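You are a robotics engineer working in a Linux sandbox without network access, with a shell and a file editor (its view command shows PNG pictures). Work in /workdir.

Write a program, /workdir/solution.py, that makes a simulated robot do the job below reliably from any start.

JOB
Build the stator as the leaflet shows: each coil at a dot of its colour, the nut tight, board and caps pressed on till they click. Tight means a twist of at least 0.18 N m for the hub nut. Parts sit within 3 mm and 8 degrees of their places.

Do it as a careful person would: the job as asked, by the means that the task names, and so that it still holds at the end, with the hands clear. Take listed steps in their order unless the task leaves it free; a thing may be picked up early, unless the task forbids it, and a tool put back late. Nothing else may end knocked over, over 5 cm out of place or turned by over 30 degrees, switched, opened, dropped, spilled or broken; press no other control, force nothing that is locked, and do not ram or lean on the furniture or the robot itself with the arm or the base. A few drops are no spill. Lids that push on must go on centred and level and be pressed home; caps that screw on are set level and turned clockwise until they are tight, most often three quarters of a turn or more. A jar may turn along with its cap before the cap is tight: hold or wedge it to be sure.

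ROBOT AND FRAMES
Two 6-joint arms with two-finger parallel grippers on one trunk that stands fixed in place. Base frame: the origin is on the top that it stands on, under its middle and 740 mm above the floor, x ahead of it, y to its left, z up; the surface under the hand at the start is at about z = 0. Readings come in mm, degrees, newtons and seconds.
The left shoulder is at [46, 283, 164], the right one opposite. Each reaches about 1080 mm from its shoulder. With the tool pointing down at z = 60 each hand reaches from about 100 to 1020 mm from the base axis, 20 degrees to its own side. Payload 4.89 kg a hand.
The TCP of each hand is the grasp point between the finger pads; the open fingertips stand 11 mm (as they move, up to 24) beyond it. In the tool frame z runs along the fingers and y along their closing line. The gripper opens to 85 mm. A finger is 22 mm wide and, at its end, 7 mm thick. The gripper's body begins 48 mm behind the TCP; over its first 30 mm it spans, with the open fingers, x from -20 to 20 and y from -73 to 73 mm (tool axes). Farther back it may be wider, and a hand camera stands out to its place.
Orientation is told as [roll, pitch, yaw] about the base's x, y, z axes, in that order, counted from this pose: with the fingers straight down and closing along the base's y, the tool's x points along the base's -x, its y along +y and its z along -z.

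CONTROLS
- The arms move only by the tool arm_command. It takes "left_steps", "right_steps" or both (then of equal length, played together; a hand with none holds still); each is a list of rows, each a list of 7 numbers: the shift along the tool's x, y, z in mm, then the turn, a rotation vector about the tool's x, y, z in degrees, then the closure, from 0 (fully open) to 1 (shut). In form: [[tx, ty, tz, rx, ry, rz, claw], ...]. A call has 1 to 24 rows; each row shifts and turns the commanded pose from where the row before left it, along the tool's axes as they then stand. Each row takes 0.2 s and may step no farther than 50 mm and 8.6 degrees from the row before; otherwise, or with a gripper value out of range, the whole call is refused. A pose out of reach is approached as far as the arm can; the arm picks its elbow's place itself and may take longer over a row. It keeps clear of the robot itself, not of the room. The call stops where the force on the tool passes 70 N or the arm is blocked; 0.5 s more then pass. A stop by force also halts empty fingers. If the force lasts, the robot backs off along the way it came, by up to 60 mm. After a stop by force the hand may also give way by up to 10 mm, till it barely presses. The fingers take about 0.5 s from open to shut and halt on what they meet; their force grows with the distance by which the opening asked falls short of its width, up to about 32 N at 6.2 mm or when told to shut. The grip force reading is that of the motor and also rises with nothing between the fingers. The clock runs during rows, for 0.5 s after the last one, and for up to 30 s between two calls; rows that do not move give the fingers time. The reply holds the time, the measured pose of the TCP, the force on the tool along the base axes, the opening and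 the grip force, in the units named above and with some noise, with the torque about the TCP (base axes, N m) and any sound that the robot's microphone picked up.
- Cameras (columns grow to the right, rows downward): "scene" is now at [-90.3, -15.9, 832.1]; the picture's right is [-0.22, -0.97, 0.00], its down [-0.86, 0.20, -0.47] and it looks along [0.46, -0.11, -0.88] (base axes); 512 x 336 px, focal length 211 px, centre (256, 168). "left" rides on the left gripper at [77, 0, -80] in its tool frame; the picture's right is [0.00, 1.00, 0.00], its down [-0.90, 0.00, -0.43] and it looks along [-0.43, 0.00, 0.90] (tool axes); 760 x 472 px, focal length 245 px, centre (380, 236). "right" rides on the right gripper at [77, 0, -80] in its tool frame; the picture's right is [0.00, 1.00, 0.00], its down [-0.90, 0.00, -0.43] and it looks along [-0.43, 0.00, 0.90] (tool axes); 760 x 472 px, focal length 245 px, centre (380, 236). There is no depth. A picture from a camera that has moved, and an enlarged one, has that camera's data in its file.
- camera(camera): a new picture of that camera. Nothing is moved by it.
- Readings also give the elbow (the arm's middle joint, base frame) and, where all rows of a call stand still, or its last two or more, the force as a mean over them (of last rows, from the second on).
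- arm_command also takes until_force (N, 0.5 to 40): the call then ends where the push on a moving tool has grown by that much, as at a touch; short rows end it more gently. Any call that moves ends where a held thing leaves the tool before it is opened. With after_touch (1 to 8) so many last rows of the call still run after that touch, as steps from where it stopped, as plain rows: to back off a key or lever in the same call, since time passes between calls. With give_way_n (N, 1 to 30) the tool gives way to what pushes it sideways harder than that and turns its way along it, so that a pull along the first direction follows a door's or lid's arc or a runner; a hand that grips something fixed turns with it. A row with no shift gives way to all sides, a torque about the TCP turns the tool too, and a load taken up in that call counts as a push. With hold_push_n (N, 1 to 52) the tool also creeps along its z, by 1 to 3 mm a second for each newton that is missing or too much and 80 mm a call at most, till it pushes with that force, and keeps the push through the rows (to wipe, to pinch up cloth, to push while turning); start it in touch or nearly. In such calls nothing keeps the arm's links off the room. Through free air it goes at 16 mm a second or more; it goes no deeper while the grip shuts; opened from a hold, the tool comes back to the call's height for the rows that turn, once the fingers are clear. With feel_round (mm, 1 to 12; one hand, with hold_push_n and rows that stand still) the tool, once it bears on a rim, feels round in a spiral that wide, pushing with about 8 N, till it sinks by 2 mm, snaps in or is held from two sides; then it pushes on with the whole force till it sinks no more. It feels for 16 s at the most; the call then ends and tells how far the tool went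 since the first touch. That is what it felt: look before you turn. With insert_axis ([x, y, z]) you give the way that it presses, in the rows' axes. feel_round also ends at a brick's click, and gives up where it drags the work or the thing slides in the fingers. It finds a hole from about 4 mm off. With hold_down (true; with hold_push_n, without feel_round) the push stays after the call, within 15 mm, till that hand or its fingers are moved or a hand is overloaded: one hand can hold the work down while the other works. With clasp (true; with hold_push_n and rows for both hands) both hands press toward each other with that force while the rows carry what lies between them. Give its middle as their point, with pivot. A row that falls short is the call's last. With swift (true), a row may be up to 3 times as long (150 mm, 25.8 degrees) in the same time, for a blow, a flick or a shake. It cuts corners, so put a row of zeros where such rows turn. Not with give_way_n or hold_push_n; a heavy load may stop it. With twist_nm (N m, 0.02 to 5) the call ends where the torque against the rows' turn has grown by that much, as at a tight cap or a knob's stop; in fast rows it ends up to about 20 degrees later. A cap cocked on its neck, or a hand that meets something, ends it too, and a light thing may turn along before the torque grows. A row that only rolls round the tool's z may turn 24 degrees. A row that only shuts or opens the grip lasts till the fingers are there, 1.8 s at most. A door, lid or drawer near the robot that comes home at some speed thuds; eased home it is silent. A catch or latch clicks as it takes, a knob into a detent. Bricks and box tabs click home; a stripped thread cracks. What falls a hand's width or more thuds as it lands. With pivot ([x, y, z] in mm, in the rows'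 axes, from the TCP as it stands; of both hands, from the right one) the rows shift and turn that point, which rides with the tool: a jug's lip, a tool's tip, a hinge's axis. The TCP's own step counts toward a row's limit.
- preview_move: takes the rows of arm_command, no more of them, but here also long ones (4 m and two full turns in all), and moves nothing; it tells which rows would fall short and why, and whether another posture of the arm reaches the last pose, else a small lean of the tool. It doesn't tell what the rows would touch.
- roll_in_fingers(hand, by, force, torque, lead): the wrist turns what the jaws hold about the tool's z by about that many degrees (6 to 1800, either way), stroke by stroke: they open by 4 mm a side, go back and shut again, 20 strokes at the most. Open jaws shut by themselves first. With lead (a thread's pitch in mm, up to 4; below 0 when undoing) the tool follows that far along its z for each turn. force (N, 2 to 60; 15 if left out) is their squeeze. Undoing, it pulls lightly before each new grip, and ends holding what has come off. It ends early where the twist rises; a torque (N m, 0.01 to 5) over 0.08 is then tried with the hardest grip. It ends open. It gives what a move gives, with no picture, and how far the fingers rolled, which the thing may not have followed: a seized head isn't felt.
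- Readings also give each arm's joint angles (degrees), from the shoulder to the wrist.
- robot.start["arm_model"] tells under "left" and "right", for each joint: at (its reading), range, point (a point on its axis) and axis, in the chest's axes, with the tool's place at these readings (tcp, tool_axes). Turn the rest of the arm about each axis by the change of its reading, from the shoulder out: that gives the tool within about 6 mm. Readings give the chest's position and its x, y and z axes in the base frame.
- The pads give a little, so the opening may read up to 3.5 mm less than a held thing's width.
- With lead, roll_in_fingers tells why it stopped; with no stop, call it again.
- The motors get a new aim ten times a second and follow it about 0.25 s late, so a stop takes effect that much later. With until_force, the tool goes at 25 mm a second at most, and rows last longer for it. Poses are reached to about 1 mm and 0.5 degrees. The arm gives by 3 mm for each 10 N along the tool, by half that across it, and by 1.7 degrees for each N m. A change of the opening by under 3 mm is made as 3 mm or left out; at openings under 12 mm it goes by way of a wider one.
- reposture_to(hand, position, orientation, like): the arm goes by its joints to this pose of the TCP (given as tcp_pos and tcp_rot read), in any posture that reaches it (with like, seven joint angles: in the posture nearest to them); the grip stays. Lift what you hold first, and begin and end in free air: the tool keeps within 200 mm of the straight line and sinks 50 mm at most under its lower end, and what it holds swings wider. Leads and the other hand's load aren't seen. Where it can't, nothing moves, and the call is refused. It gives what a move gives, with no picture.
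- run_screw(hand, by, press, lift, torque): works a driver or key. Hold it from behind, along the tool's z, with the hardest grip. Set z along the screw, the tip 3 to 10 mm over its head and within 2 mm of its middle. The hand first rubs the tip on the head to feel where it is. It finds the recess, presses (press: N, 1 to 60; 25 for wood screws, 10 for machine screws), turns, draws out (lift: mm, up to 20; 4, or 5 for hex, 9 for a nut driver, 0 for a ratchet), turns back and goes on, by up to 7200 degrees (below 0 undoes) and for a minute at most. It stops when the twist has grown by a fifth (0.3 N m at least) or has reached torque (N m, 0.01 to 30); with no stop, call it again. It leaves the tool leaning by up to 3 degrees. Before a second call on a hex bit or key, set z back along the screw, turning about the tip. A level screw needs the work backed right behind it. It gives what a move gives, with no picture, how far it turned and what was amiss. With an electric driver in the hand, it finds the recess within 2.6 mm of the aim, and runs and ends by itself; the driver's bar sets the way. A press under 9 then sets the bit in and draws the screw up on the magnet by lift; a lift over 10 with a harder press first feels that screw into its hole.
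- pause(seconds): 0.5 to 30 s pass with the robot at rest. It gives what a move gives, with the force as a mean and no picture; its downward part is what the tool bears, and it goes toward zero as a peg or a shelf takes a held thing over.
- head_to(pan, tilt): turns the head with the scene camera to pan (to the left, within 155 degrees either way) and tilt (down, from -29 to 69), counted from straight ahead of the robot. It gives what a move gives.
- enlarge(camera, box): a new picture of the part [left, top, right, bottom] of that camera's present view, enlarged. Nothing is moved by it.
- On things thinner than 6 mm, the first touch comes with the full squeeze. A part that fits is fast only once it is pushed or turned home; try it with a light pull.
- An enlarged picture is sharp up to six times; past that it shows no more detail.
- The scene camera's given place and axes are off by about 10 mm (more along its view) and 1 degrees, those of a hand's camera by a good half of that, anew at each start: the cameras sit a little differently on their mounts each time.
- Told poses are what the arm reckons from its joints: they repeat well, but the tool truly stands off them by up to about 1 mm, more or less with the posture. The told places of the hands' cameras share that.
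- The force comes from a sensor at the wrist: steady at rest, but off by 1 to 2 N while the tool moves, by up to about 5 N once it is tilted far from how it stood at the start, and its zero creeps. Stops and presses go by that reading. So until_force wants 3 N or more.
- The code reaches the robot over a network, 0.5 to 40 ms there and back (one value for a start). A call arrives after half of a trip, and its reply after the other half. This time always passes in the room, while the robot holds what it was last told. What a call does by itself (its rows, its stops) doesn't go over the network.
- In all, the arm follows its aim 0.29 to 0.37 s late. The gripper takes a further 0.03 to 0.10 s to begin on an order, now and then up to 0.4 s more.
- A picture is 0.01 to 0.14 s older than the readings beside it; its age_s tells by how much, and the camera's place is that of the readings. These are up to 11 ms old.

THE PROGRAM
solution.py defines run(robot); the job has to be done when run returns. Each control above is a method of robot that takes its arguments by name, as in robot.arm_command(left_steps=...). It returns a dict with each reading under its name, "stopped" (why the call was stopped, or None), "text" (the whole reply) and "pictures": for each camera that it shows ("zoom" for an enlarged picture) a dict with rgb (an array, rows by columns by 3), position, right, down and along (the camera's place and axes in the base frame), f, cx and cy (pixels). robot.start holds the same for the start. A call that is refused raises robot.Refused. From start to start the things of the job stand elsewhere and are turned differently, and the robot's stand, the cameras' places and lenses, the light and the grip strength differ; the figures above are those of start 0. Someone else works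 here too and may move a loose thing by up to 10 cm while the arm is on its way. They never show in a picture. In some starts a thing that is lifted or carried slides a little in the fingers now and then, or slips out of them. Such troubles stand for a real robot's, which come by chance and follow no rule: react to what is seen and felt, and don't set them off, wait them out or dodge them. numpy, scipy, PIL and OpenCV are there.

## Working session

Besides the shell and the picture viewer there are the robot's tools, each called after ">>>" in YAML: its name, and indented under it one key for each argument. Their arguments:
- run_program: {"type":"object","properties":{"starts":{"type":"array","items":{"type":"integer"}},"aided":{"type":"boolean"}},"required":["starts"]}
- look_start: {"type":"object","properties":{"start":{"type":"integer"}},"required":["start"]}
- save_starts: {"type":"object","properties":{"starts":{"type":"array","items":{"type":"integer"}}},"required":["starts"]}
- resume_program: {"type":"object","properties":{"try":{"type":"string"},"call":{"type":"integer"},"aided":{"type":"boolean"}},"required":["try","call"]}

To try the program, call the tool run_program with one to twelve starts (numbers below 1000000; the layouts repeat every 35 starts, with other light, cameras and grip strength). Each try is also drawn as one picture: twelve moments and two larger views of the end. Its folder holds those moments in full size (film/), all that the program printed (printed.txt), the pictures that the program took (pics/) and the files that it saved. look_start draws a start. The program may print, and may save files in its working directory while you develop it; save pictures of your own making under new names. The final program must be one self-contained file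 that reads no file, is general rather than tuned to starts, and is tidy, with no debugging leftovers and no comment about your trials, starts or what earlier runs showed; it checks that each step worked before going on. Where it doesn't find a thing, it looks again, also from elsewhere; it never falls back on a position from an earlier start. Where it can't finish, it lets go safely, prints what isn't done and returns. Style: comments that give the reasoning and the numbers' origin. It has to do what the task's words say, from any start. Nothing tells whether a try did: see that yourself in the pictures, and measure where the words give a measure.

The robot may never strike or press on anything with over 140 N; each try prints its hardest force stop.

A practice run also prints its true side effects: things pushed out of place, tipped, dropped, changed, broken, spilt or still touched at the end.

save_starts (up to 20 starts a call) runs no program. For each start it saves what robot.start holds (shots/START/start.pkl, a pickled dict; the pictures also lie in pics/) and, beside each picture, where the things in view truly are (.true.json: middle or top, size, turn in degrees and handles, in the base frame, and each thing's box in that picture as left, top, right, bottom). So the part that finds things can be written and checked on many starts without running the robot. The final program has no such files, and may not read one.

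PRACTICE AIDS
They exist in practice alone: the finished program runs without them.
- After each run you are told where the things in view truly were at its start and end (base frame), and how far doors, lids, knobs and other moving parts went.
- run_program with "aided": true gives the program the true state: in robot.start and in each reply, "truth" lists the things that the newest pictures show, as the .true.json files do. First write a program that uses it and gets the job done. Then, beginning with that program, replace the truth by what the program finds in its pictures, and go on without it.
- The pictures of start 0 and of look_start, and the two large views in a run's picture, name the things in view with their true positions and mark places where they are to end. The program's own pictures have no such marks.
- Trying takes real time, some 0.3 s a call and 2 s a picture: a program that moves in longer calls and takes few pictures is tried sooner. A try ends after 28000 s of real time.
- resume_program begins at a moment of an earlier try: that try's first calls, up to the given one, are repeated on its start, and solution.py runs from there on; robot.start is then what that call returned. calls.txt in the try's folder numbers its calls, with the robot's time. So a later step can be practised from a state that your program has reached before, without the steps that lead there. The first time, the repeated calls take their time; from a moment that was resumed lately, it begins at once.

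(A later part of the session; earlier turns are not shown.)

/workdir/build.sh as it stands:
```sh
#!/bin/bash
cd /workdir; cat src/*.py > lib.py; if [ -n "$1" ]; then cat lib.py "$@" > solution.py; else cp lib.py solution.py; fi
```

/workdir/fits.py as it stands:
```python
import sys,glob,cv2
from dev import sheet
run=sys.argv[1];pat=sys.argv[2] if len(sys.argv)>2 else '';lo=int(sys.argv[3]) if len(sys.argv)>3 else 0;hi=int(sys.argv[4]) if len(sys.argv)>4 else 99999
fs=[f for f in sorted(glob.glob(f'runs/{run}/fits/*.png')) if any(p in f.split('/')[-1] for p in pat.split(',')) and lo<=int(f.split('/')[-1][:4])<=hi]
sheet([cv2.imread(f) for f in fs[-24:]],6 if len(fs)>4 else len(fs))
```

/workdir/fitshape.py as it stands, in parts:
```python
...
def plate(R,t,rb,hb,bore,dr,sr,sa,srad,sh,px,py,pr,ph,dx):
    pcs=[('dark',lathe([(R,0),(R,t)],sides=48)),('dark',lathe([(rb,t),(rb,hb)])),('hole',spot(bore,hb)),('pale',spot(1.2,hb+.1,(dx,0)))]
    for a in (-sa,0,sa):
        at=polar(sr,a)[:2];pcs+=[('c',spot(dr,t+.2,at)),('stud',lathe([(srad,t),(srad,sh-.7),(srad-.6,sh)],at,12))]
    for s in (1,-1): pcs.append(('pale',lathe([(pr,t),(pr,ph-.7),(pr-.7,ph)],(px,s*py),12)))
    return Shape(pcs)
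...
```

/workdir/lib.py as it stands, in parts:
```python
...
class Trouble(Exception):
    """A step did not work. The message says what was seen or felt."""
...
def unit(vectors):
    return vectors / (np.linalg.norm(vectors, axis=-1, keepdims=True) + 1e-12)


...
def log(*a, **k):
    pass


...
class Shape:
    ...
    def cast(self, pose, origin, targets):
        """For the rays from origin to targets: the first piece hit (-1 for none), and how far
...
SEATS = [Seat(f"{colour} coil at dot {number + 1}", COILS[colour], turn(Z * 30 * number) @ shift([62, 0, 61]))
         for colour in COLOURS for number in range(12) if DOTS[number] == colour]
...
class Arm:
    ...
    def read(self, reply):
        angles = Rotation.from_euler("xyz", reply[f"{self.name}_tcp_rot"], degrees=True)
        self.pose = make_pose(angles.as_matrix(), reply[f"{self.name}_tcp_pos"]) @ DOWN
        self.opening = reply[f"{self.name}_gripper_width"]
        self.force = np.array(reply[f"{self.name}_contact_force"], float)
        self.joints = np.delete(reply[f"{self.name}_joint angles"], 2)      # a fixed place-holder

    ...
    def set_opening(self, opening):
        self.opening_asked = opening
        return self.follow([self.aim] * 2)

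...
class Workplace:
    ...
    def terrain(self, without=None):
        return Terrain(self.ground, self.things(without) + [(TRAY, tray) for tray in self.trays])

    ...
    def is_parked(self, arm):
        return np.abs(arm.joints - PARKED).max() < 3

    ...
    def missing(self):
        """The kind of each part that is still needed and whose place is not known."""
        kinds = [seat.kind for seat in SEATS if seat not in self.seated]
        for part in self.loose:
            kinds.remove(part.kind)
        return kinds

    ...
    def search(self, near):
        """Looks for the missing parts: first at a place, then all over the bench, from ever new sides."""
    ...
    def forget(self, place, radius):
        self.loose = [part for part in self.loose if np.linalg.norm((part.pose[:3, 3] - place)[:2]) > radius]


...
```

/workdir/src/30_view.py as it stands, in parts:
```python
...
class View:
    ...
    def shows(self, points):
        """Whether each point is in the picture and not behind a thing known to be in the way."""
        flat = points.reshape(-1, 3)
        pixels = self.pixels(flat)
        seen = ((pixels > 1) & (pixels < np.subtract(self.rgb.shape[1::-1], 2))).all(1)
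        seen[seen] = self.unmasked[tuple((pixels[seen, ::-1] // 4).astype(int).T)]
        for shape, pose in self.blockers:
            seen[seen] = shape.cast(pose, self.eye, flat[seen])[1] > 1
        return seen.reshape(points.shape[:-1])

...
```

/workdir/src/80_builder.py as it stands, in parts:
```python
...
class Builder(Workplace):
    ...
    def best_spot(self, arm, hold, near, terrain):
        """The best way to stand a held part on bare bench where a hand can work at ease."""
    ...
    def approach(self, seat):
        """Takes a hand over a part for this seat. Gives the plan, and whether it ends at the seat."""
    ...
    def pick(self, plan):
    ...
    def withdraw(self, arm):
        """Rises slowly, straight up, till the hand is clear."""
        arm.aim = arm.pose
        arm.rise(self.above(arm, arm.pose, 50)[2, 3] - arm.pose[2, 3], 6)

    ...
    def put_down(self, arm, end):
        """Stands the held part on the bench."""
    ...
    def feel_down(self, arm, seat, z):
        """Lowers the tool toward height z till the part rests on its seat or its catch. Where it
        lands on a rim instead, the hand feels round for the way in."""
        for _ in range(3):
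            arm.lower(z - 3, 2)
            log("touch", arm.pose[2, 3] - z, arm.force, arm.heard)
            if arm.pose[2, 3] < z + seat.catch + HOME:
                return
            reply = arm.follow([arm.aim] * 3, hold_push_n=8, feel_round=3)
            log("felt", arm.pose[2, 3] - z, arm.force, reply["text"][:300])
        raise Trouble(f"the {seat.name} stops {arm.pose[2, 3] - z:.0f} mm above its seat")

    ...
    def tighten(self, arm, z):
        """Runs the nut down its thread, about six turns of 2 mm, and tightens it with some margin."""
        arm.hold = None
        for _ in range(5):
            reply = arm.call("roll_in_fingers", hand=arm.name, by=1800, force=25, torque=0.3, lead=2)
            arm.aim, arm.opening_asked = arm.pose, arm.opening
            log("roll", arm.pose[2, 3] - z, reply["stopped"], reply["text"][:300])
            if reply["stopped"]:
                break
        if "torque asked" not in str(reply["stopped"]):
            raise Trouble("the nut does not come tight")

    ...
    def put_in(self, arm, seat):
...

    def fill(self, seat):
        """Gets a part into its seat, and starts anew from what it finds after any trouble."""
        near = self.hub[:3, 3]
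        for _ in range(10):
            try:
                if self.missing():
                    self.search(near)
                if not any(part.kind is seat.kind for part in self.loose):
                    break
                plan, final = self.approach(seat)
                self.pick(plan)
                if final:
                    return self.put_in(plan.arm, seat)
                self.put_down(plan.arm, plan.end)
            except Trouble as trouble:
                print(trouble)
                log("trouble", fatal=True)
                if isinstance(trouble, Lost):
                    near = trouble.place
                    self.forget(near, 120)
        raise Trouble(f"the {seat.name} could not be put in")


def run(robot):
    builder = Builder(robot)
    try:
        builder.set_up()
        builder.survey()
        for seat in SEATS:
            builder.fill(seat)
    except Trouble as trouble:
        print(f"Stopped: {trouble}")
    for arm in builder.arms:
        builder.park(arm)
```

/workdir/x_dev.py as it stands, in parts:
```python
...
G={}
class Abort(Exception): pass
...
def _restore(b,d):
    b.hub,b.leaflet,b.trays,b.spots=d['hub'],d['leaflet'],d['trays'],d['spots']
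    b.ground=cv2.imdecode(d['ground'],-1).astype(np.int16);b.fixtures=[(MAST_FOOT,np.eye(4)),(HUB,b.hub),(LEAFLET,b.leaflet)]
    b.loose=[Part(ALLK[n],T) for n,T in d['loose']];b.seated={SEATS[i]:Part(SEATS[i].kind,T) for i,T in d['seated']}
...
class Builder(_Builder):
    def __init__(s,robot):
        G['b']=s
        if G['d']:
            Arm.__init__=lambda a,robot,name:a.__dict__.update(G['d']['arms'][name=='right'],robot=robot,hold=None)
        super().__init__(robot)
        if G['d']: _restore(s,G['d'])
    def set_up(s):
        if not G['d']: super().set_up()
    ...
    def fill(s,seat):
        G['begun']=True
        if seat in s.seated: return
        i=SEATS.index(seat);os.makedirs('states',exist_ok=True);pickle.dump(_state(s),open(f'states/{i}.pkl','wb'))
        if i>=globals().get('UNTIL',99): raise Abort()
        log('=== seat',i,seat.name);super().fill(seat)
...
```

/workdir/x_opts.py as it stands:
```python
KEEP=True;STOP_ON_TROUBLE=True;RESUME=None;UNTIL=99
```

View /workdir/v/a.png

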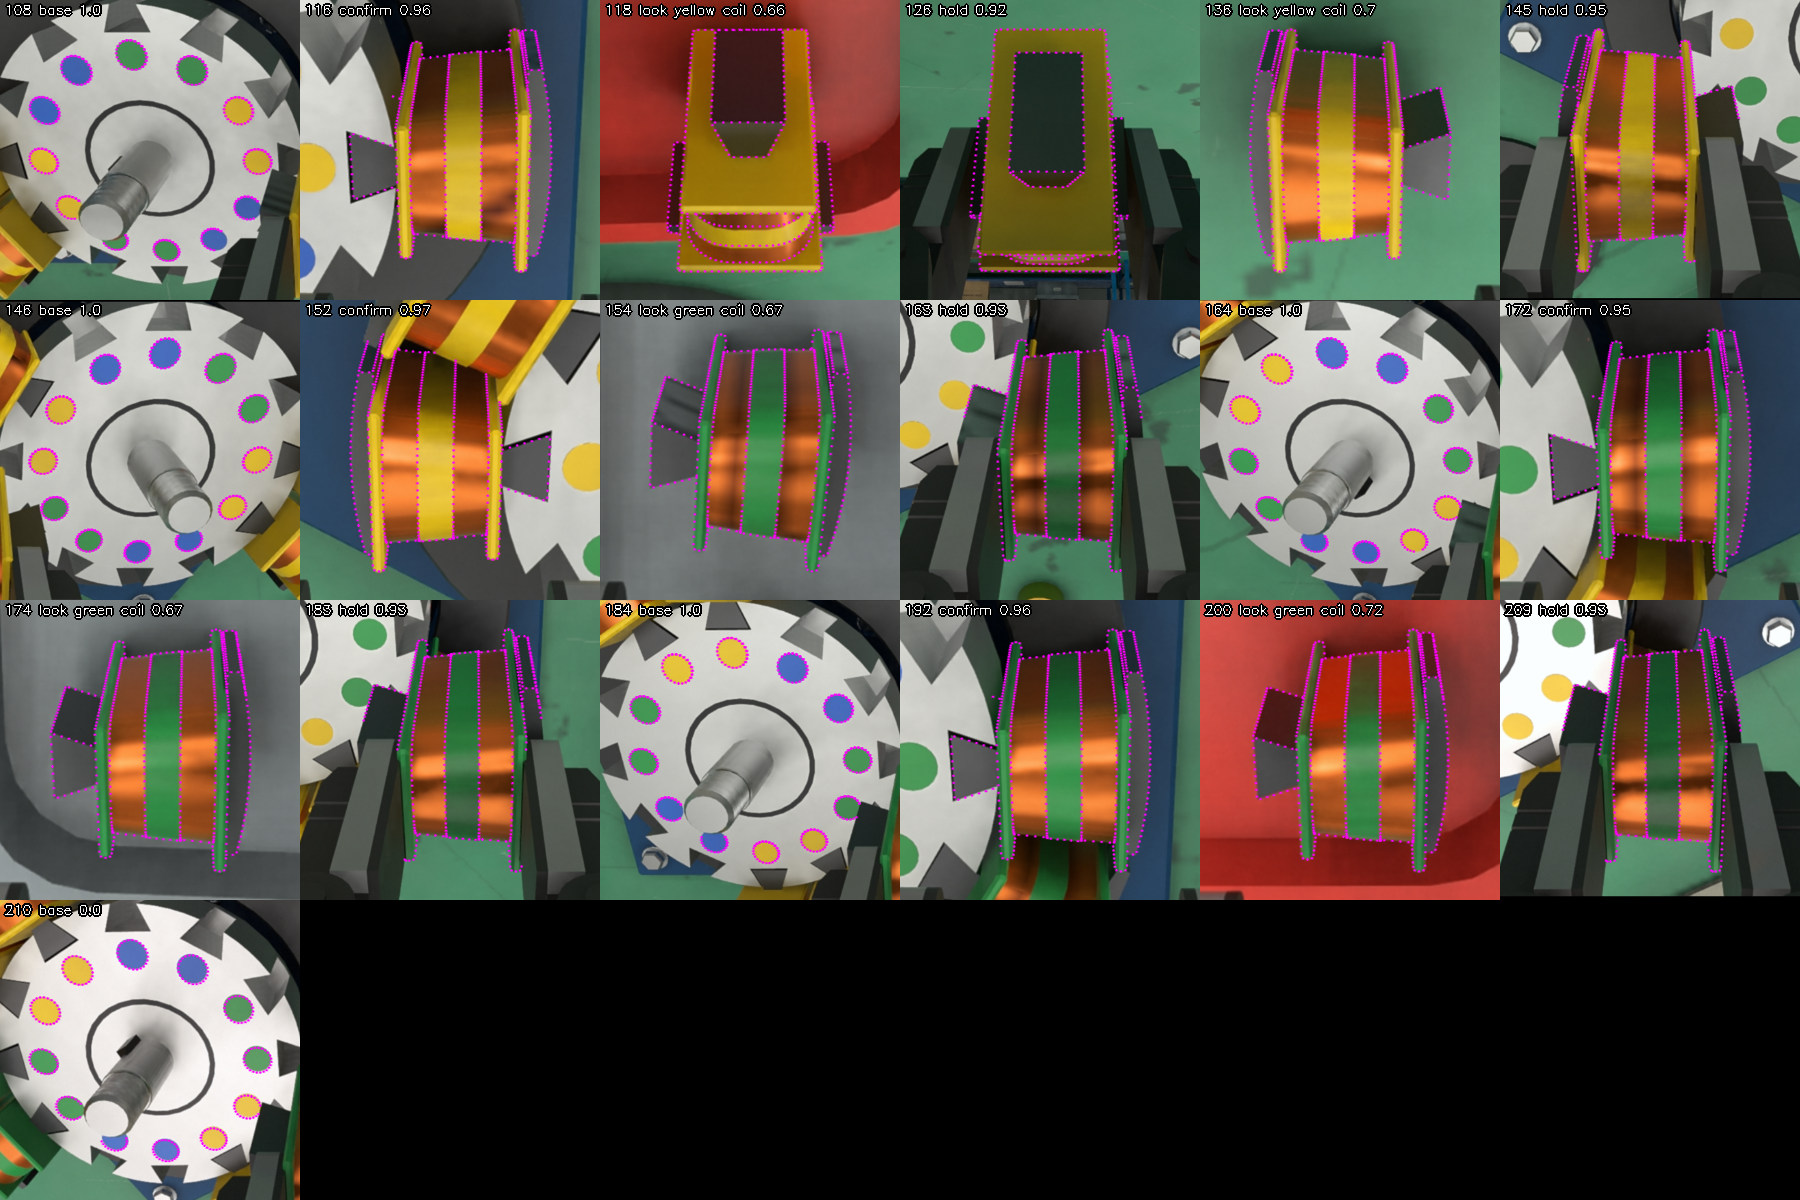

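```bash
cd /workdir && python - <<'EOF'
p='src/30_view.py';s=open(p).read()
s=s.replace('''        for shape, pose in self.blockers:
            seen[seen] = shape.cast(pose, self.eye, flat[seen])[1] > 1
''','''        short = flat + 3 * unit(self.eye - flat)        # what a point lies on does not hide it
        for shape, pose in self.blockers:
            seen[seen] = shape.cast(pose, self.eye, short[seen])[1] > 1
''')
open(p,'w').write(s)
EOF
cat > opts.sh <<'EOF'
#!/bin/bash
# opts.sh [run state] [UNTIL] [STOP]
cd /workdir
if [ -n "$1" ] && [ "$1" != - ]; then R="'/workdir/runs/$1/states/$2.pkl'"; python -c "import pickle;print('call',pickle.load(open($R,'rb'))['n'])"; else R=None; fi
echo "KEEP=True;STOP_ON_TROUBLE=${4:-True};RESUME=$R;UNTIL=${3:-99}" > x_opts.py
./build.sh x_dev.py
EOF
chmod +x opts.sh; ./opts.sh 018_start0 6; sed -n 190,194p runs/018_start0/calls.txt
```

```text
call 192
190 474.4 s arm_command
191 477.4 s arm_command
192 477.4 s enlarge
193 483.2 s arm_command
194 488.7 s arm_command
```

>>> resume_program:
  try: "018_start0"
  call: 192
  aided: true

```text
start 0: the program ran to its end; ended at 864 s after 159 calls; force stops 0; side effects: none; picture: runs/019_start0/film.png
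truly, at the start (base frame, mm): yellow coil segment middle [163.0, 179.0, 28.0], turned -178.0 degrees; yellow coil segment middle [308.0, -331.0, 28.0], turned -177.0 degrees; green coil segment middle [243.0, 116.0, 28.0], turned -175.0 degrees; green coil segment middle [236.0, -402.0, 28.0], turned 179.0 degrees; blue coil segment middle [175.0, 39.0, 28.0], turned -172.0 degrees; blue coil segment middle [311.0, -471.0, 28.0], turned -178.0 degrees; yellow coil segment middle [249.0, 46.0, 28.0], turned -176.0 degrees; green coil segment middle [237.0, 185.0, 28.0], turned -173.0 degrees; green coil segment middle [235.0, -332.0, 28.0], turned -179.0 degrees; blue coil segment middle [169.0, 109.0, 28.0], turned -177.0 degrees; blue coil segment middle [310.0, -400.0, 28.0], turned -176.0 degrees; terminal plate middle [401.0, 38.0, 7.0], turned 14.0 degrees; hall board middle [487.0, -138.0, 7.0], turned -28.0 degrees; yellow terminal cap middle [519.0, -428.0, 7.0], turned 63.0 degrees; green terminal cap middle [508.0, -251.0, 11.0], turned -66.0 degrees; blue terminal cap middle [390.0, -359.0, 7.0], turned 99.0 degrees
truly, at the end (base frame, mm): yellow coil segment middle [411.0, -139.0, 61.0], turned 0.0 degrees; yellow coil segment middle [288.0, -141.0, 61.0], turned -180.0 degrees; green coil segment middle [320.0, -193.0, 61.0], turned -120.0 degrees; green coil segment middle [349.0, -79.0, 61.0], turned 90.0 degrees; blue coil segment middle [381.0, -193.0, 61.0], turned -60.0 degrees; blue coil segment middle [296.0, -109.0, 61.0], turned 150.0 degrees; yellow coil segment middle [297.0, -171.0, 61.0], turned -149.0 degrees; yellow coil segment middle [402.0, -109.0, 61.0], turned 30.0 degrees; green coil segment middle [350.0, -201.0, 61.0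], turned -90.0 degrees; green coil segment middle [380.0, -86.0, 61.0], turned 61.0 degrees; blue coil segment middle [318.0, -86.0, 61.0], turned 120.0 degrees; terminal plate middle [350.0, -140.0, 80.0], turned -180.0 degrees; brass spacer middle [245.0, -104.0, 6.0], turned -170.0 degrees; hall board middle [487.0, -138.0, 7.0], turned -28.0 degrees; yellow terminal cap middle [519.0, -428.0, 7.0], turned 63.0 degrees; green terminal cap middle [508.0, -251.0, 11.0], turned -66.0 degrees
7 681s 188r] === seat 10 blue coil at dot 11
[279 686s 193r] look blue coil 0.73 [168.92 109.05  27.72] [-0.69  0.49 -0.18 -0.01 -0.07  0.16]
[285 699s 201r] grip left 22.00 [-0.09  0.31  0.91  0.46 -0.08 -0.18] [-0.6  0.5 -0.1]
[287 704s 207r] hold 0.94 [0.1  0.12 0.8 ] [-0.44  0.06  0.11]
[288 704s 209r] base 1.00 [ 349.81 -139.89   -0.62] [-0.05 -0.   -0.62 -0.05 -0.06  0.51]
[292 715s 218r] touch 20.58 [-1.1  1.  -1.3] 
   [293] arm_command stopped=stopped in row 3 (left hand): it sank and bears again, or is held from two sides; the commanded pose is now the measured one heard=None
[293 723s 233r] felt -0.52 [0.2 0.4 0. ] clock: 722.8
left_tcp_pos: [316.9, -82.8, 98.6]
left_tcp_rot: [-1.1, -0.1, 30.3]
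left_contact_force: [0.2, 0.4, 0.0]
left_mean force: [-1.76, 1.22, 4.78]
left_moment: [-0.02, -0.11, 0.01]
left_gripper_width: 22.0
left_grasp_force: 31.5
left_joint angles: [49.2, 17.4, 0.0, 108.6, 127.1, 90.0, 79.5]
l
[294 724s 235r] touch -0.52 [-0.5  0.8  0.4] 
[297 728s 239r] confirm 0.99 [ 1.13 -0.13 -0.09  0.    0.23 -0.31]
[297 728s 239r] === seat 11 blue coil at dot 12
[303 754s 255r] look blue coil 0.69 [ 311.01 -470.34   27.77] [-0.5   0.25 -0.1  -0.03  0.11  0.31]
[309 767s 263r] grip right 22.00 [-0.17  0.18  0.16 -0.08  0.06  0.23] [ 0.6 -0.8 -0.6]
[312 775s 272r] hold 0.91 [-0.14 -0.08 -0.06] [ 0.04  0.15 -0.18]
[313 775s 273r] base 1.00 [ 349.49 -139.97    0.08] [ 0.27  0.07  0.08 -0.02 -0.01  0.27]
[318 789s 287r] touch -0.37 [-0.2  0.   0.6] 
[321 793s 291r] confirm 0.98 [-0.14 -0.68 -0.12 -0.05  0.21 -0.28]
[321 793s 291r] === seat 12 terminal plate
[324 800s 296r] look terminal plate 0.81 [400.75  37.69   0.45] [ 0.22 -0.6   0.67  0.08  0.05  0.28]
[330 814s 305r] grip right 28.00 [-0.16 -0.37 -1.25  0.03 -0.23  0.14] [ 0.4 -0.8  0.6]
[333 823s 318r] hold 0.90 [ 0.54  0.28 -0.22] [ 0.05  0.19 -0.07]
[334 823s 320r] base 1.00 [ 349.63 -139.64    0.13] [ 0.13 -0.26  0.13  0.02 -0.01  0.27]
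[339 839s 340r] touch 0.24 [-0.1 -0.9  0.7] 
[342 843s 344r] confirm 0.88 [-0.5   0.1   0.03 -0.04  0.23 -0.29]
[342 843s 344r] === seat 13 spacer
[344 848s 348r] look spacer 0.87 [179.88 -99.38   5.99] [ 0.39 -0.56 -0.1   0.02  0.08 -1.01]
[350 861s 357r] grip right 22.80 [-0.26  0.22 -0.79 -0.19  0.02  0.33] [ 0.  -1.1 -0.1]
   [351] arm_command stopped=stopped in row 11 (right hand): the held thing left the tool; the commanded pose is now the measured one heard=thud
the spacer has left the fingers
[351 864s 360r] trouble
aborted
[351 864s 360r] end
```

```bash
cd /workdir && grep -n "hold\|touch\|felt" runs/019_start0/printed.txt | cut -c1-150 | head -20; python - <<'EOF'
p='src/80_builder.py';s=open(p).read()
old=s[s.index('    def fill(self, seat):'):s.index('def run(robot):')]
s=s.replace(old,'''    def back_off(self):
        """Takes the hands clear after a trouble; one that holds no known part opens first."""
        for arm in self.arms:
            if not self.is_parked(arm):
                if arm.hold is None and arm.opening_asked < arm.opening - 2:
                    arm.set_opening(arm.opening + 8)
                self.withdraw(arm)

    def put_aside(self, arm):
        cost, end = self.best_spot(arm, arm.hold, arm.pose[:3, 3], self.terrain())
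        if not np.isfinite(cost):
            raise Trouble(f"there is no room to put the {arm.hold.kind.name} down")
        self.put_down(arm, end)

    def fill(self, seat):
        """Gets a part into its seat. After a trouble it goes on from what it then finds; a part
        that twice will not go in is put down and taken anew."""
        near, tries = self.hub[:3, 3], 0
        for _ in range(14):
            try:
                arm = next((arm for arm in self.arms if arm.hold), None)
                if arm is None:
                    if self.missing():
                        self.search(near)
                    if not any(part.kind is seat.kind for part in self.loose):
                        break
                    plan, final = self.approach(seat)
                    self.pick(plan)
                    arm, tries = plan.arm, 0 if final else 2
                    if not final:
                        self.put_down(arm, plan.end)
                        continue
                if tries < 2:
                    tries += 1
                    return self.put_in(arm, seat)
                self.put_aside(arm)
            except Trouble as trouble:
                print(trouble)
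                log("trouble", fatal=True)
                self.back_off()
                if isinstance(trouble, Lost):
                    near = trouble.place
                    self.forget(near, 120)
        raise Trouble(f"the {seat.name} could not be put in")


''')
open(p,'w').write(s)
EOF
./opts.sh 019_start0 13 99 False; sed -n 340,344p runs/019_start0/calls.txt
```

```text
4:[209 531s 42r] hold 0.93 [-0.44 -0.29  0.21] [ 0.06 -0.52 -0.26]
6:[215 545s 59r] touch -0.09 [-0.7 -0.3  0.8] 
11:[230 576s 86r] hold 0.91 [-0.07 -0.06  0.52] [ 0.01  0.28 -0.09]
13:[236 591s 101r] touch -0.39 [-0.9 -0.2  0.2] 
18:[249 619s 127r] hold 0.93 [-0.01  0.07  0.43] [-0.34 -0.18  0.07]
20:[254 632s 141r] touch -0.46 [-0.8  0.3  1. ] 
25:[268 662s 169r] hold 0.91 [-0.21  0.16  0.42] [-0.16 -0.26 -0.09]
27:[274 677s 184r] touch -0.50 [-1.   0.   0.3] 
32:[287 704s 207r] hold 0.94 [0.1  0.12 0.8 ] [-0.44  0.06  0.11]
34:[292 715s 218r] touch 20.58 [-1.1  1.  -1.3] 
36:[293 723s 233r] felt -0.52 [0.2 0.4 0. ] clock: 722.8
46:[294 724s 235r] touch -0.52 [-0.5  0.8  0.4] 
51:[312 775s 272r] hold 0.91 [-0.14 -0.08 -0.06] [ 0.04  0.15 -0.18]
53:[318 789s 287r] touch -0.37 [-0.2  0.   0.6] 
58:[333 823s 318r] hold 0.90 [ 0.54  0.28 -0.22] [ 0.05  0.19 -0.07]
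60:[339 839s 340r] touch 0.24 [-0.1 -0.9  0.7] 
call 342
340 840.3 s arm_command
341 843.3 s arm_command
342 843.3 s enlarge
343 847.7 s arm_command
344 847.7 s enlarge
```

>>> resume_program:
  try: "019_start0"
  call: 342
  aided: true

```text
start 0: the program crashed; ended at 836 s after 3 calls; force stops 1, the hardest at 95 N; side effects: none; picture: runs/020_start0/film.png
truly, at the start (base frame, mm): yellow coil segment middle [163.0, 179.0, 28.0], turned -178.0 degrees; yellow coil segment middle [308.0, -331.0, 28.0], turned -177.0 degrees; green coil segment middle [243.0, 116.0, 28.0], turned -175.0 degrees; green coil segment middle [236.0, -402.0, 28.0], turned 179.0 degrees; blue coil segment middle [175.0, 39.0, 28.0], turned -172.0 degrees; blue coil segment middle [311.0, -471.0, 28.0], turned -178.0 degrees; yellow coil segment middle [249.0, 46.0, 28.0], turned -176.0 degrees; green coil segment middle [237.0, 185.0, 28.0], turned -173.0 degrees; green coil segment middle [235.0, -332.0, 28.0], turned -179.0 degrees; blue coil segment middle [169.0, 109.0, 28.0], turned -177.0 degrees; blue coil segment middle [310.0, -400.0, 28.0], turned -176.0 degrees; terminal plate middle [401.0, 38.0, 7.0], turned 14.0 degrees; hall board middle [487.0, -138.0, 7.0], turned -28.0 degrees; yellow terminal cap middle [519.0, -428.0, 7.0], turned 63.0 degrees; green terminal cap middle [508.0, -251.0, 11.0], turned -66.0 degrees; blue terminal cap middle [390.0, -359.0, 7.0], turned 99.0 degrees
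truly, at the end (base frame, mm): yellow coil segment middle [412.0, -139.0, 61.0], turned 0.0 degrees; yellow coil segment middle [288.0, -141.0, 61.0], turned 180.0 degrees; green coil segment middle [320.0, -194.0, 61.0], turned -120.0 degrees; green coil segment middle [350.0, -79.0, 61.0], turned 90.0 degrees; blue coil segment middle [201.0, 90.0, 18.0], turned -176.0 degrees; blue coil segment middle [296.0, -109.0, 61.0], turned 150.0 degrees; yellow coil segment middle [297.0, -171.0, 61.0], turned -150.0 degrees; yellow coil segment middle [403.0, -109.0, 61.0], turned 31.0 degrees; green coil segment middle [350.0, -202.0, 61.0], turned -90.0 degrees; green coil segment middle [380.0, -86.0, 61.0], turned 61.0 degrees; blue coil segment middle [169.0, 123.0, 28.0], turned -160.0 degrees; blue coil segment middle [310.0, -400.0, 28.0], turned -176.0 degrees; brass spacer middle [180.0, -100.0, 6.0], turned -165.0 degrees; hall board middle [487.0, -138.0, 7.0], turned -28.0 degrees; yellow terminal cap middle [519.0, -428.0, 7.0], turned 63.0 degrees; green terminal cap middle [508.0, -251.0, 11.0], turned -66.0 degrees
[342 0s 0r] === seat 13 spacer
the right arm ended 111 mm short of its aim
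[343 832s 1r] trouble
Stopped: the right arm ended 49 mm short of its aim
   [345] arm_command stopped=stopped in row 14 (left hand): the force on the tool passed its limit at 95 N (the readings are from after the stop) (hand on the other arm); the commanded pose is now the measured one heard=None
Traceback (most recent call last):
  File "solution.py", line 1927, in run
    try: _run(G['r'])
         ~~~~^^^^^^^^
  File "solution.py", line 1860, in run
    builder.park(arm)
    ~~~~~~~~~~~~^^^^^
  File "solution.py", line 1353, in park
    arm.travel(forward(arm.side, PARKED)[0][0],
    ~~~~~~~~~~^^^^^^^^^^^^^^^^^^^^^^^^^^^^^^^^^
  File "solution.py", line 1280, in travel
    self.move(poses + straight(end, goal, 20))
    ~~~~~~~~~^^^^^^^^^^^^^^^^^^^^^^^^^^^^^^^^^
  File "solution.py", line 1240, in move
    raise Trouble(f"the {self.name} arm was stopped: {reply['stopped']}")
<run_path>.Trouble: the right arm was stopped: stopped in row 14 (left hand): the force on the tool passed its limit at 95 N (the readings are from after the stop) (hand on the other arm); the commanded pose is now the measured one
```

```bash
cd /workdir && python - <<'EOF'
s=open('x_dev.py').read()
s=s.replace("        if seat in s.seated: return\n","        if seat in s.seated or SEATS.index(seat) in globals().get('SKIP',()): return\n")
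s=s.replace("        if G['d']: _restore(s,G['d'])\n","""        if G['d']:
            _restore(s,G['d'])
            for a in s.arms:
                if np.linalg.norm(a.pose[:3,3]-robot.start[a.name+'_tcp_pos'])>3: print('replay diverged');raise Abort()
""")
open('x_dev.py','w').write(s)
p='src/80_builder.py';s=open(p).read()
s=s.replace('''log("felt", arm.pose[2, 3] - z, arm.force, reply["text"][:300])''','''log("felt", arm.pose[2, 3] - z, arm.force)''').replace('''reply["stopped"], reply["text"][:300])''','''reply["stopped"], {k: v for k, v in reply.items() if not k.startswith(("left", "right", "text", "truth", "chest", "pict"))})''')
open(p,'w').write(s)
EOF
./opts.sh - 0 99 False; echo "SKIP=range(12)" >> x_opts.py
```

```text
(no output)
```

>>> run_program:
  starts: [0]
  aided: true

```text
start 0: the program crashed; ended at 996 s after 259 calls; force stops 0; side effects: none; picture: runs/021_start0/film.png
truly, at the start (base frame, mm): yellow coil segment middle [163.0, 179.0, 28.0], turned -178.0 degrees; yellow coil segment middle [308.0, -331.0, 28.0], turned -177.0 degrees; green coil segment middle [243.0, 116.0, 28.0], turned -175.0 degrees; green coil segment middle [236.0, -402.0, 28.0], turned 179.0 degrees; blue coil segment middle [175.0, 39.0, 28.0], turned -172.0 degrees; blue coil segment middle [311.0, -471.0, 28.0], turned -178.0 degrees; yellow coil segment middle [249.0, 46.0, 28.0], turned -176.0 degrees; green coil segment middle [237.0, 185.0, 28.0], turned -173.0 degrees; green coil segment middle [235.0, -332.0, 28.0], turned -179.0 degrees; blue coil segment middle [169.0, 109.0, 28.0], turned -177.0 degrees; blue coil segment middle [310.0, -400.0, 28.0], turned -176.0 degrees; terminal plate middle [401.0, 38.0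, 7.0], turned 14.0 degrees; hall board middle [487.0, -138.0, 7.0], turned -28.0 degrees; yellow terminal cap middle [519.0, -428.0, 7.0], turned 63.0 degrees; green terminal cap middle [508.0, -251.0, 11.0], turned -66.0 degrees; blue terminal cap middle [390.0, -359.0, 7.0], turned 99.0 degrees
truly, at the end (base frame, mm): yellow coil segment middle [163.0, 179.0, 28.0], turned -178.0 degrees; yellow coil segment middle [308.0, -331.0, 28.0], turned -177.0 degrees; green coil segment middle [243.0, 116.0, 28.0], turned -175.0 degrees; green coil segment middle [236.0, -402.0, 28.0], turned 179.0 degrees; blue coil segment middle [175.0, 39.0, 28.0], turned -172.0 degrees; blue coil segment middle [311.0, -471.0, 28.0], turned -178.0 degrees; yellow coil segment middle [249.0, 46.0, 28.0], turned -176.0 degrees; yellow coil segment middle [237.0, -472.0, 28.0], turned 178.0 degrees; green coil segment middle [237.0, 185.0, 28.0], turned -173.0 degrees; green coil segment middle [235.0, -332.0, 28.0], turned -179.0 degrees; blue coil segment middle [169.0, 109.0, 28.0], turned -177.0 degrees; blue coil segment middle [310.0, -400.0, 28.0], turned -176.0 degrees; terminal plate middle [350.0, -140.0, 80.0], turned 178.0 degrees; brass spacer middle [350.0, -140.0, 93.0], turned 180.0 degrees; hall board middle [381.0, -141.0, 83.0], turned 178.0 degrees; yellow terminal cap middle [519.0, -428.0, 7.0], turned 63.0 degrees
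ll board', array([132.,  -5.,  14.]), np.float64(0.17))]
[216 839s 745r] search [('hall board', array([132.,  -5.,  14.]), np.float64(0.17))]
[219 847s 751r] search [('hall board', array([132.,  -5.,  14.]), np.float64(0.17))]
[222 856s 757r] search [('hall board', array([132.,  -5.,  14.]), np.float64(0.17))]
[225 866s 764r] search [('hall board', array([132.,  -5.,  14.]), np.float64(0.17))]
[228 875s 774r] search [('hall board', array([132.,  -5.,  14.]), np.float64(0.17))]
[230 884s 779r] search [('hall board', array([132.,  -5.,  14.]), np.float64(0.17))]
[233 894s 794r] search [('hall board', array([132.,  -5.,  14.]), np.float64(0.17))]
[237 915s 804r] search [('hall board', array([132.,  -5.,  14.]), np.float64(0.17))]
[240 923s 809r] search [('hall board', array([132.,  -5.,  14.]), np.float64(0.17))]
[243 932s 817r] search [('hall board', array([132.,  -5.,  14.]), np.float64(0.17))]
[248 953s 831r] search [('hall board', array([132.,  -5.,  14.]), np.float64(0.17))]
[251 965s 840r] search [('hall board', array([132.,  -5.,  14.]), np.float64(0.17))]
[254 974s 853r] search [('hall board', array([132.,  -5.,  14.]), np.float64(0.17))]
no hand can take the hall board to its seat
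[254 974s 853r] trouble
no hand can take the hall board to its seat
[255 984s 860r] trouble
no hand can take the hall board to its seat
[256 987s 862r] trouble
no hand can take the hall board to its seat
[257 990s 865r] trouble
no hand can take the hall board to its seat
[258 993s 867r] trouble
Stopped: the left arm ended 12 mm short of its aim
Traceback (most recent call last):
  File "solution.py", line 1930, in run
    try: _run(G['r'])
         ~~~~^^^^^^^^
  File "solution.py", line 1860, in run
    builder.park(arm)
    ~~~~~~~~~~~~^^^^^
  File "solution.py", line 1353, in park
    arm.travel(forward(arm.side, PARKED)[0][0],
    ~~~~~~~~~~^^^^^^^^^^^^^^^^^^^^^^^^^^^^^^^^^
  File "solution.py", line 1271, in travel
    raise Trouble(f"the {self.name} arm has no free way to {goal[:3, 3].round()}")
<run_path>.Trouble: the left arm has no free way to [-228.  741.  422.]
```

```bash
cd /workdir && sed -n 6,45p runs/021_start0/printed.txt | cut -c1-330; python fits.py 021_start0
```

```text
[58 156s 120r] === seat 12 terminal plate
[61 192s 135r] look terminal plate 0.81 [400.85  37.3    0.36] [ 0.26 -0.77  0.45  0.18  0.17  0.26]
[67 206s 141r] grip right 28.00 [-0.46  0.09 -1.03  0.09  0.02 -0.14] [ 0.3 -0.5  0.2]
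[70 215s 149r] hold 0.90 [0.46 0.12 0.28] [0.01 0.16 0.16]
[71 215s 150r] base 0.99 [ 350.03 -139.71   -0.11] [-0.36 -0.2  -0.11  0.03 -0.03 -0.1 ]
[76 231s 160r] touch 0.10 [ 0.2 -0.2  0.9] 
[79 235s 163r] confirm 0.86 [-0.02 -0.13 -0.05  0.17  0.08 -0.09]
[79 235s 163r] === seat 13 spacer
[81 239s 165r] look spacer 0.88 [179.85 -99.34   6.01] [ 0.8  -0.2  -0.07  0.01  0.11 -0.24]
[86 251s 170r] grip right 22.80 [ 0.38 -0.06 -0.57 -0.29  0.43  0.12] [ 0.1 -0.5  0.8]
[88 255s 175r] hold 0.96 [-0.29  0.35 -0.01] [0.06 0.22 0.  ]
[89 255s 176r] base 0.86 [ 349.8  -139.42   73.16] [ 0.28 -0.12  0.32 -0.02 -0.01  0.03]
[93 266s 182r] touch 8.46 [-0.1 -0.7 -0.4] 
   [94] arm_command stopped=stopped in row 3 (right hand): it sank and bears again, or is held from two sides; the commanded pose is now the measured one heard=None
[94 272s 192r] felt -0.44 [ 0.  -0.3  0.8]
[95 273s 193r] touch -0.44 [ 0.2 -0.8  0.7] 
[98 277s 196r] confirm 0.41 [ 0.81  0.11  0.27 -0.02  0.14 -0.18]
[98 277s 196r] === seat 14 nut
[101 284s 200r] look nut 0.67 [ 619.63 -393.29    5.69] [-0.57  0.02  0.1   0.   -0.1   1.04]
[107 297s 206r] grip right 22.00 [-0.25  0.2  -0.51 -0.41  0.09  0.36] [0. 0. 0.]
[110 305s 213r] hold 0.83 [ 0.01  0.03 -0.44] [-0.04 -0.77  0.11]
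[111 305s 214r] base 0.90 [ 349.78 -140.18   73.13] [ 0.3   0.65  0.29 -0.09  0.01  0.05]
[115 314s 222r] touch 9.10 [0.5 0.6 0.5] 
[116 378s 298r] roll 4.20 None {'stopped': None, 'clock': 377.6, 'head pan, tilt': [-12.9, 61.9], 'fingers rolled': 1030.0, 'strokes': 7}
[117 439s 366r] roll -0.50 None {'stopped': None, 'clock': 439.1, 'head pan, tilt': [-12.9, 61.9], 'fingers rolled': 900.0, 'strokes': 6}
[118 474s 413r] roll -1.70 the twist at the wrist rose to the torque asked for {'stopped': 'the twist at the wrist rose to the torque asked for', 'clock': 474.4, 'head pan, tilt': [-12.9, 61.9], 'fingers rolled': 225.0, 'strokes': 4}
[120 477s 415r] confirm 0.96 [-0.38  0.01  0.45  0.05 -0.29 37.96]
[120 477s 415r] === seat 15 hall board
[122 482s 419r] look hall board 0.56 [ 486.46 -138.31    0.08] [ 0.35  0.02  0.08  0.    0.05 -0.43]
[128 495s 426r] grip right 20.00 [-0.25  0.3   0.29 -0.1   0.18  0.03] [ 0.4  0.1 -0.2]
[131 505s 436r] hold 0.77 [-0.32 -0.15 -1.1 ] [ 0.02 -0.49 -0.12]
[132 505s 437r] base 0.87 [ 349.81 -139.6    73.38] [ 0.27  0.06  0.54 -0.13 -0.21 -1.52]
[137 518s 448r] touch 2.09 [0.8 0.  0.7] 
[138 520s 451r] press 20 0.69 [-3.9  0.5 18.1] snap
the right arm ended 7 mm short of its aim
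[140 525s 454r] trouble
[143 531s 466r] search [('hall board', array([132.,  -5.,  14.]), np.float64(0.17))]
[145 543s 476r] search [('hall board', array([132.,  -5.,  14.]), np.float64(0.17))]
[147 551s 485r] search [('hall board', array([132.,  -5.,  14.]), np.float64(0.17))]
[149 560s 497r] search [('hall board', array([132.,  -5.,  14.]), np.float64(0.17))]
```

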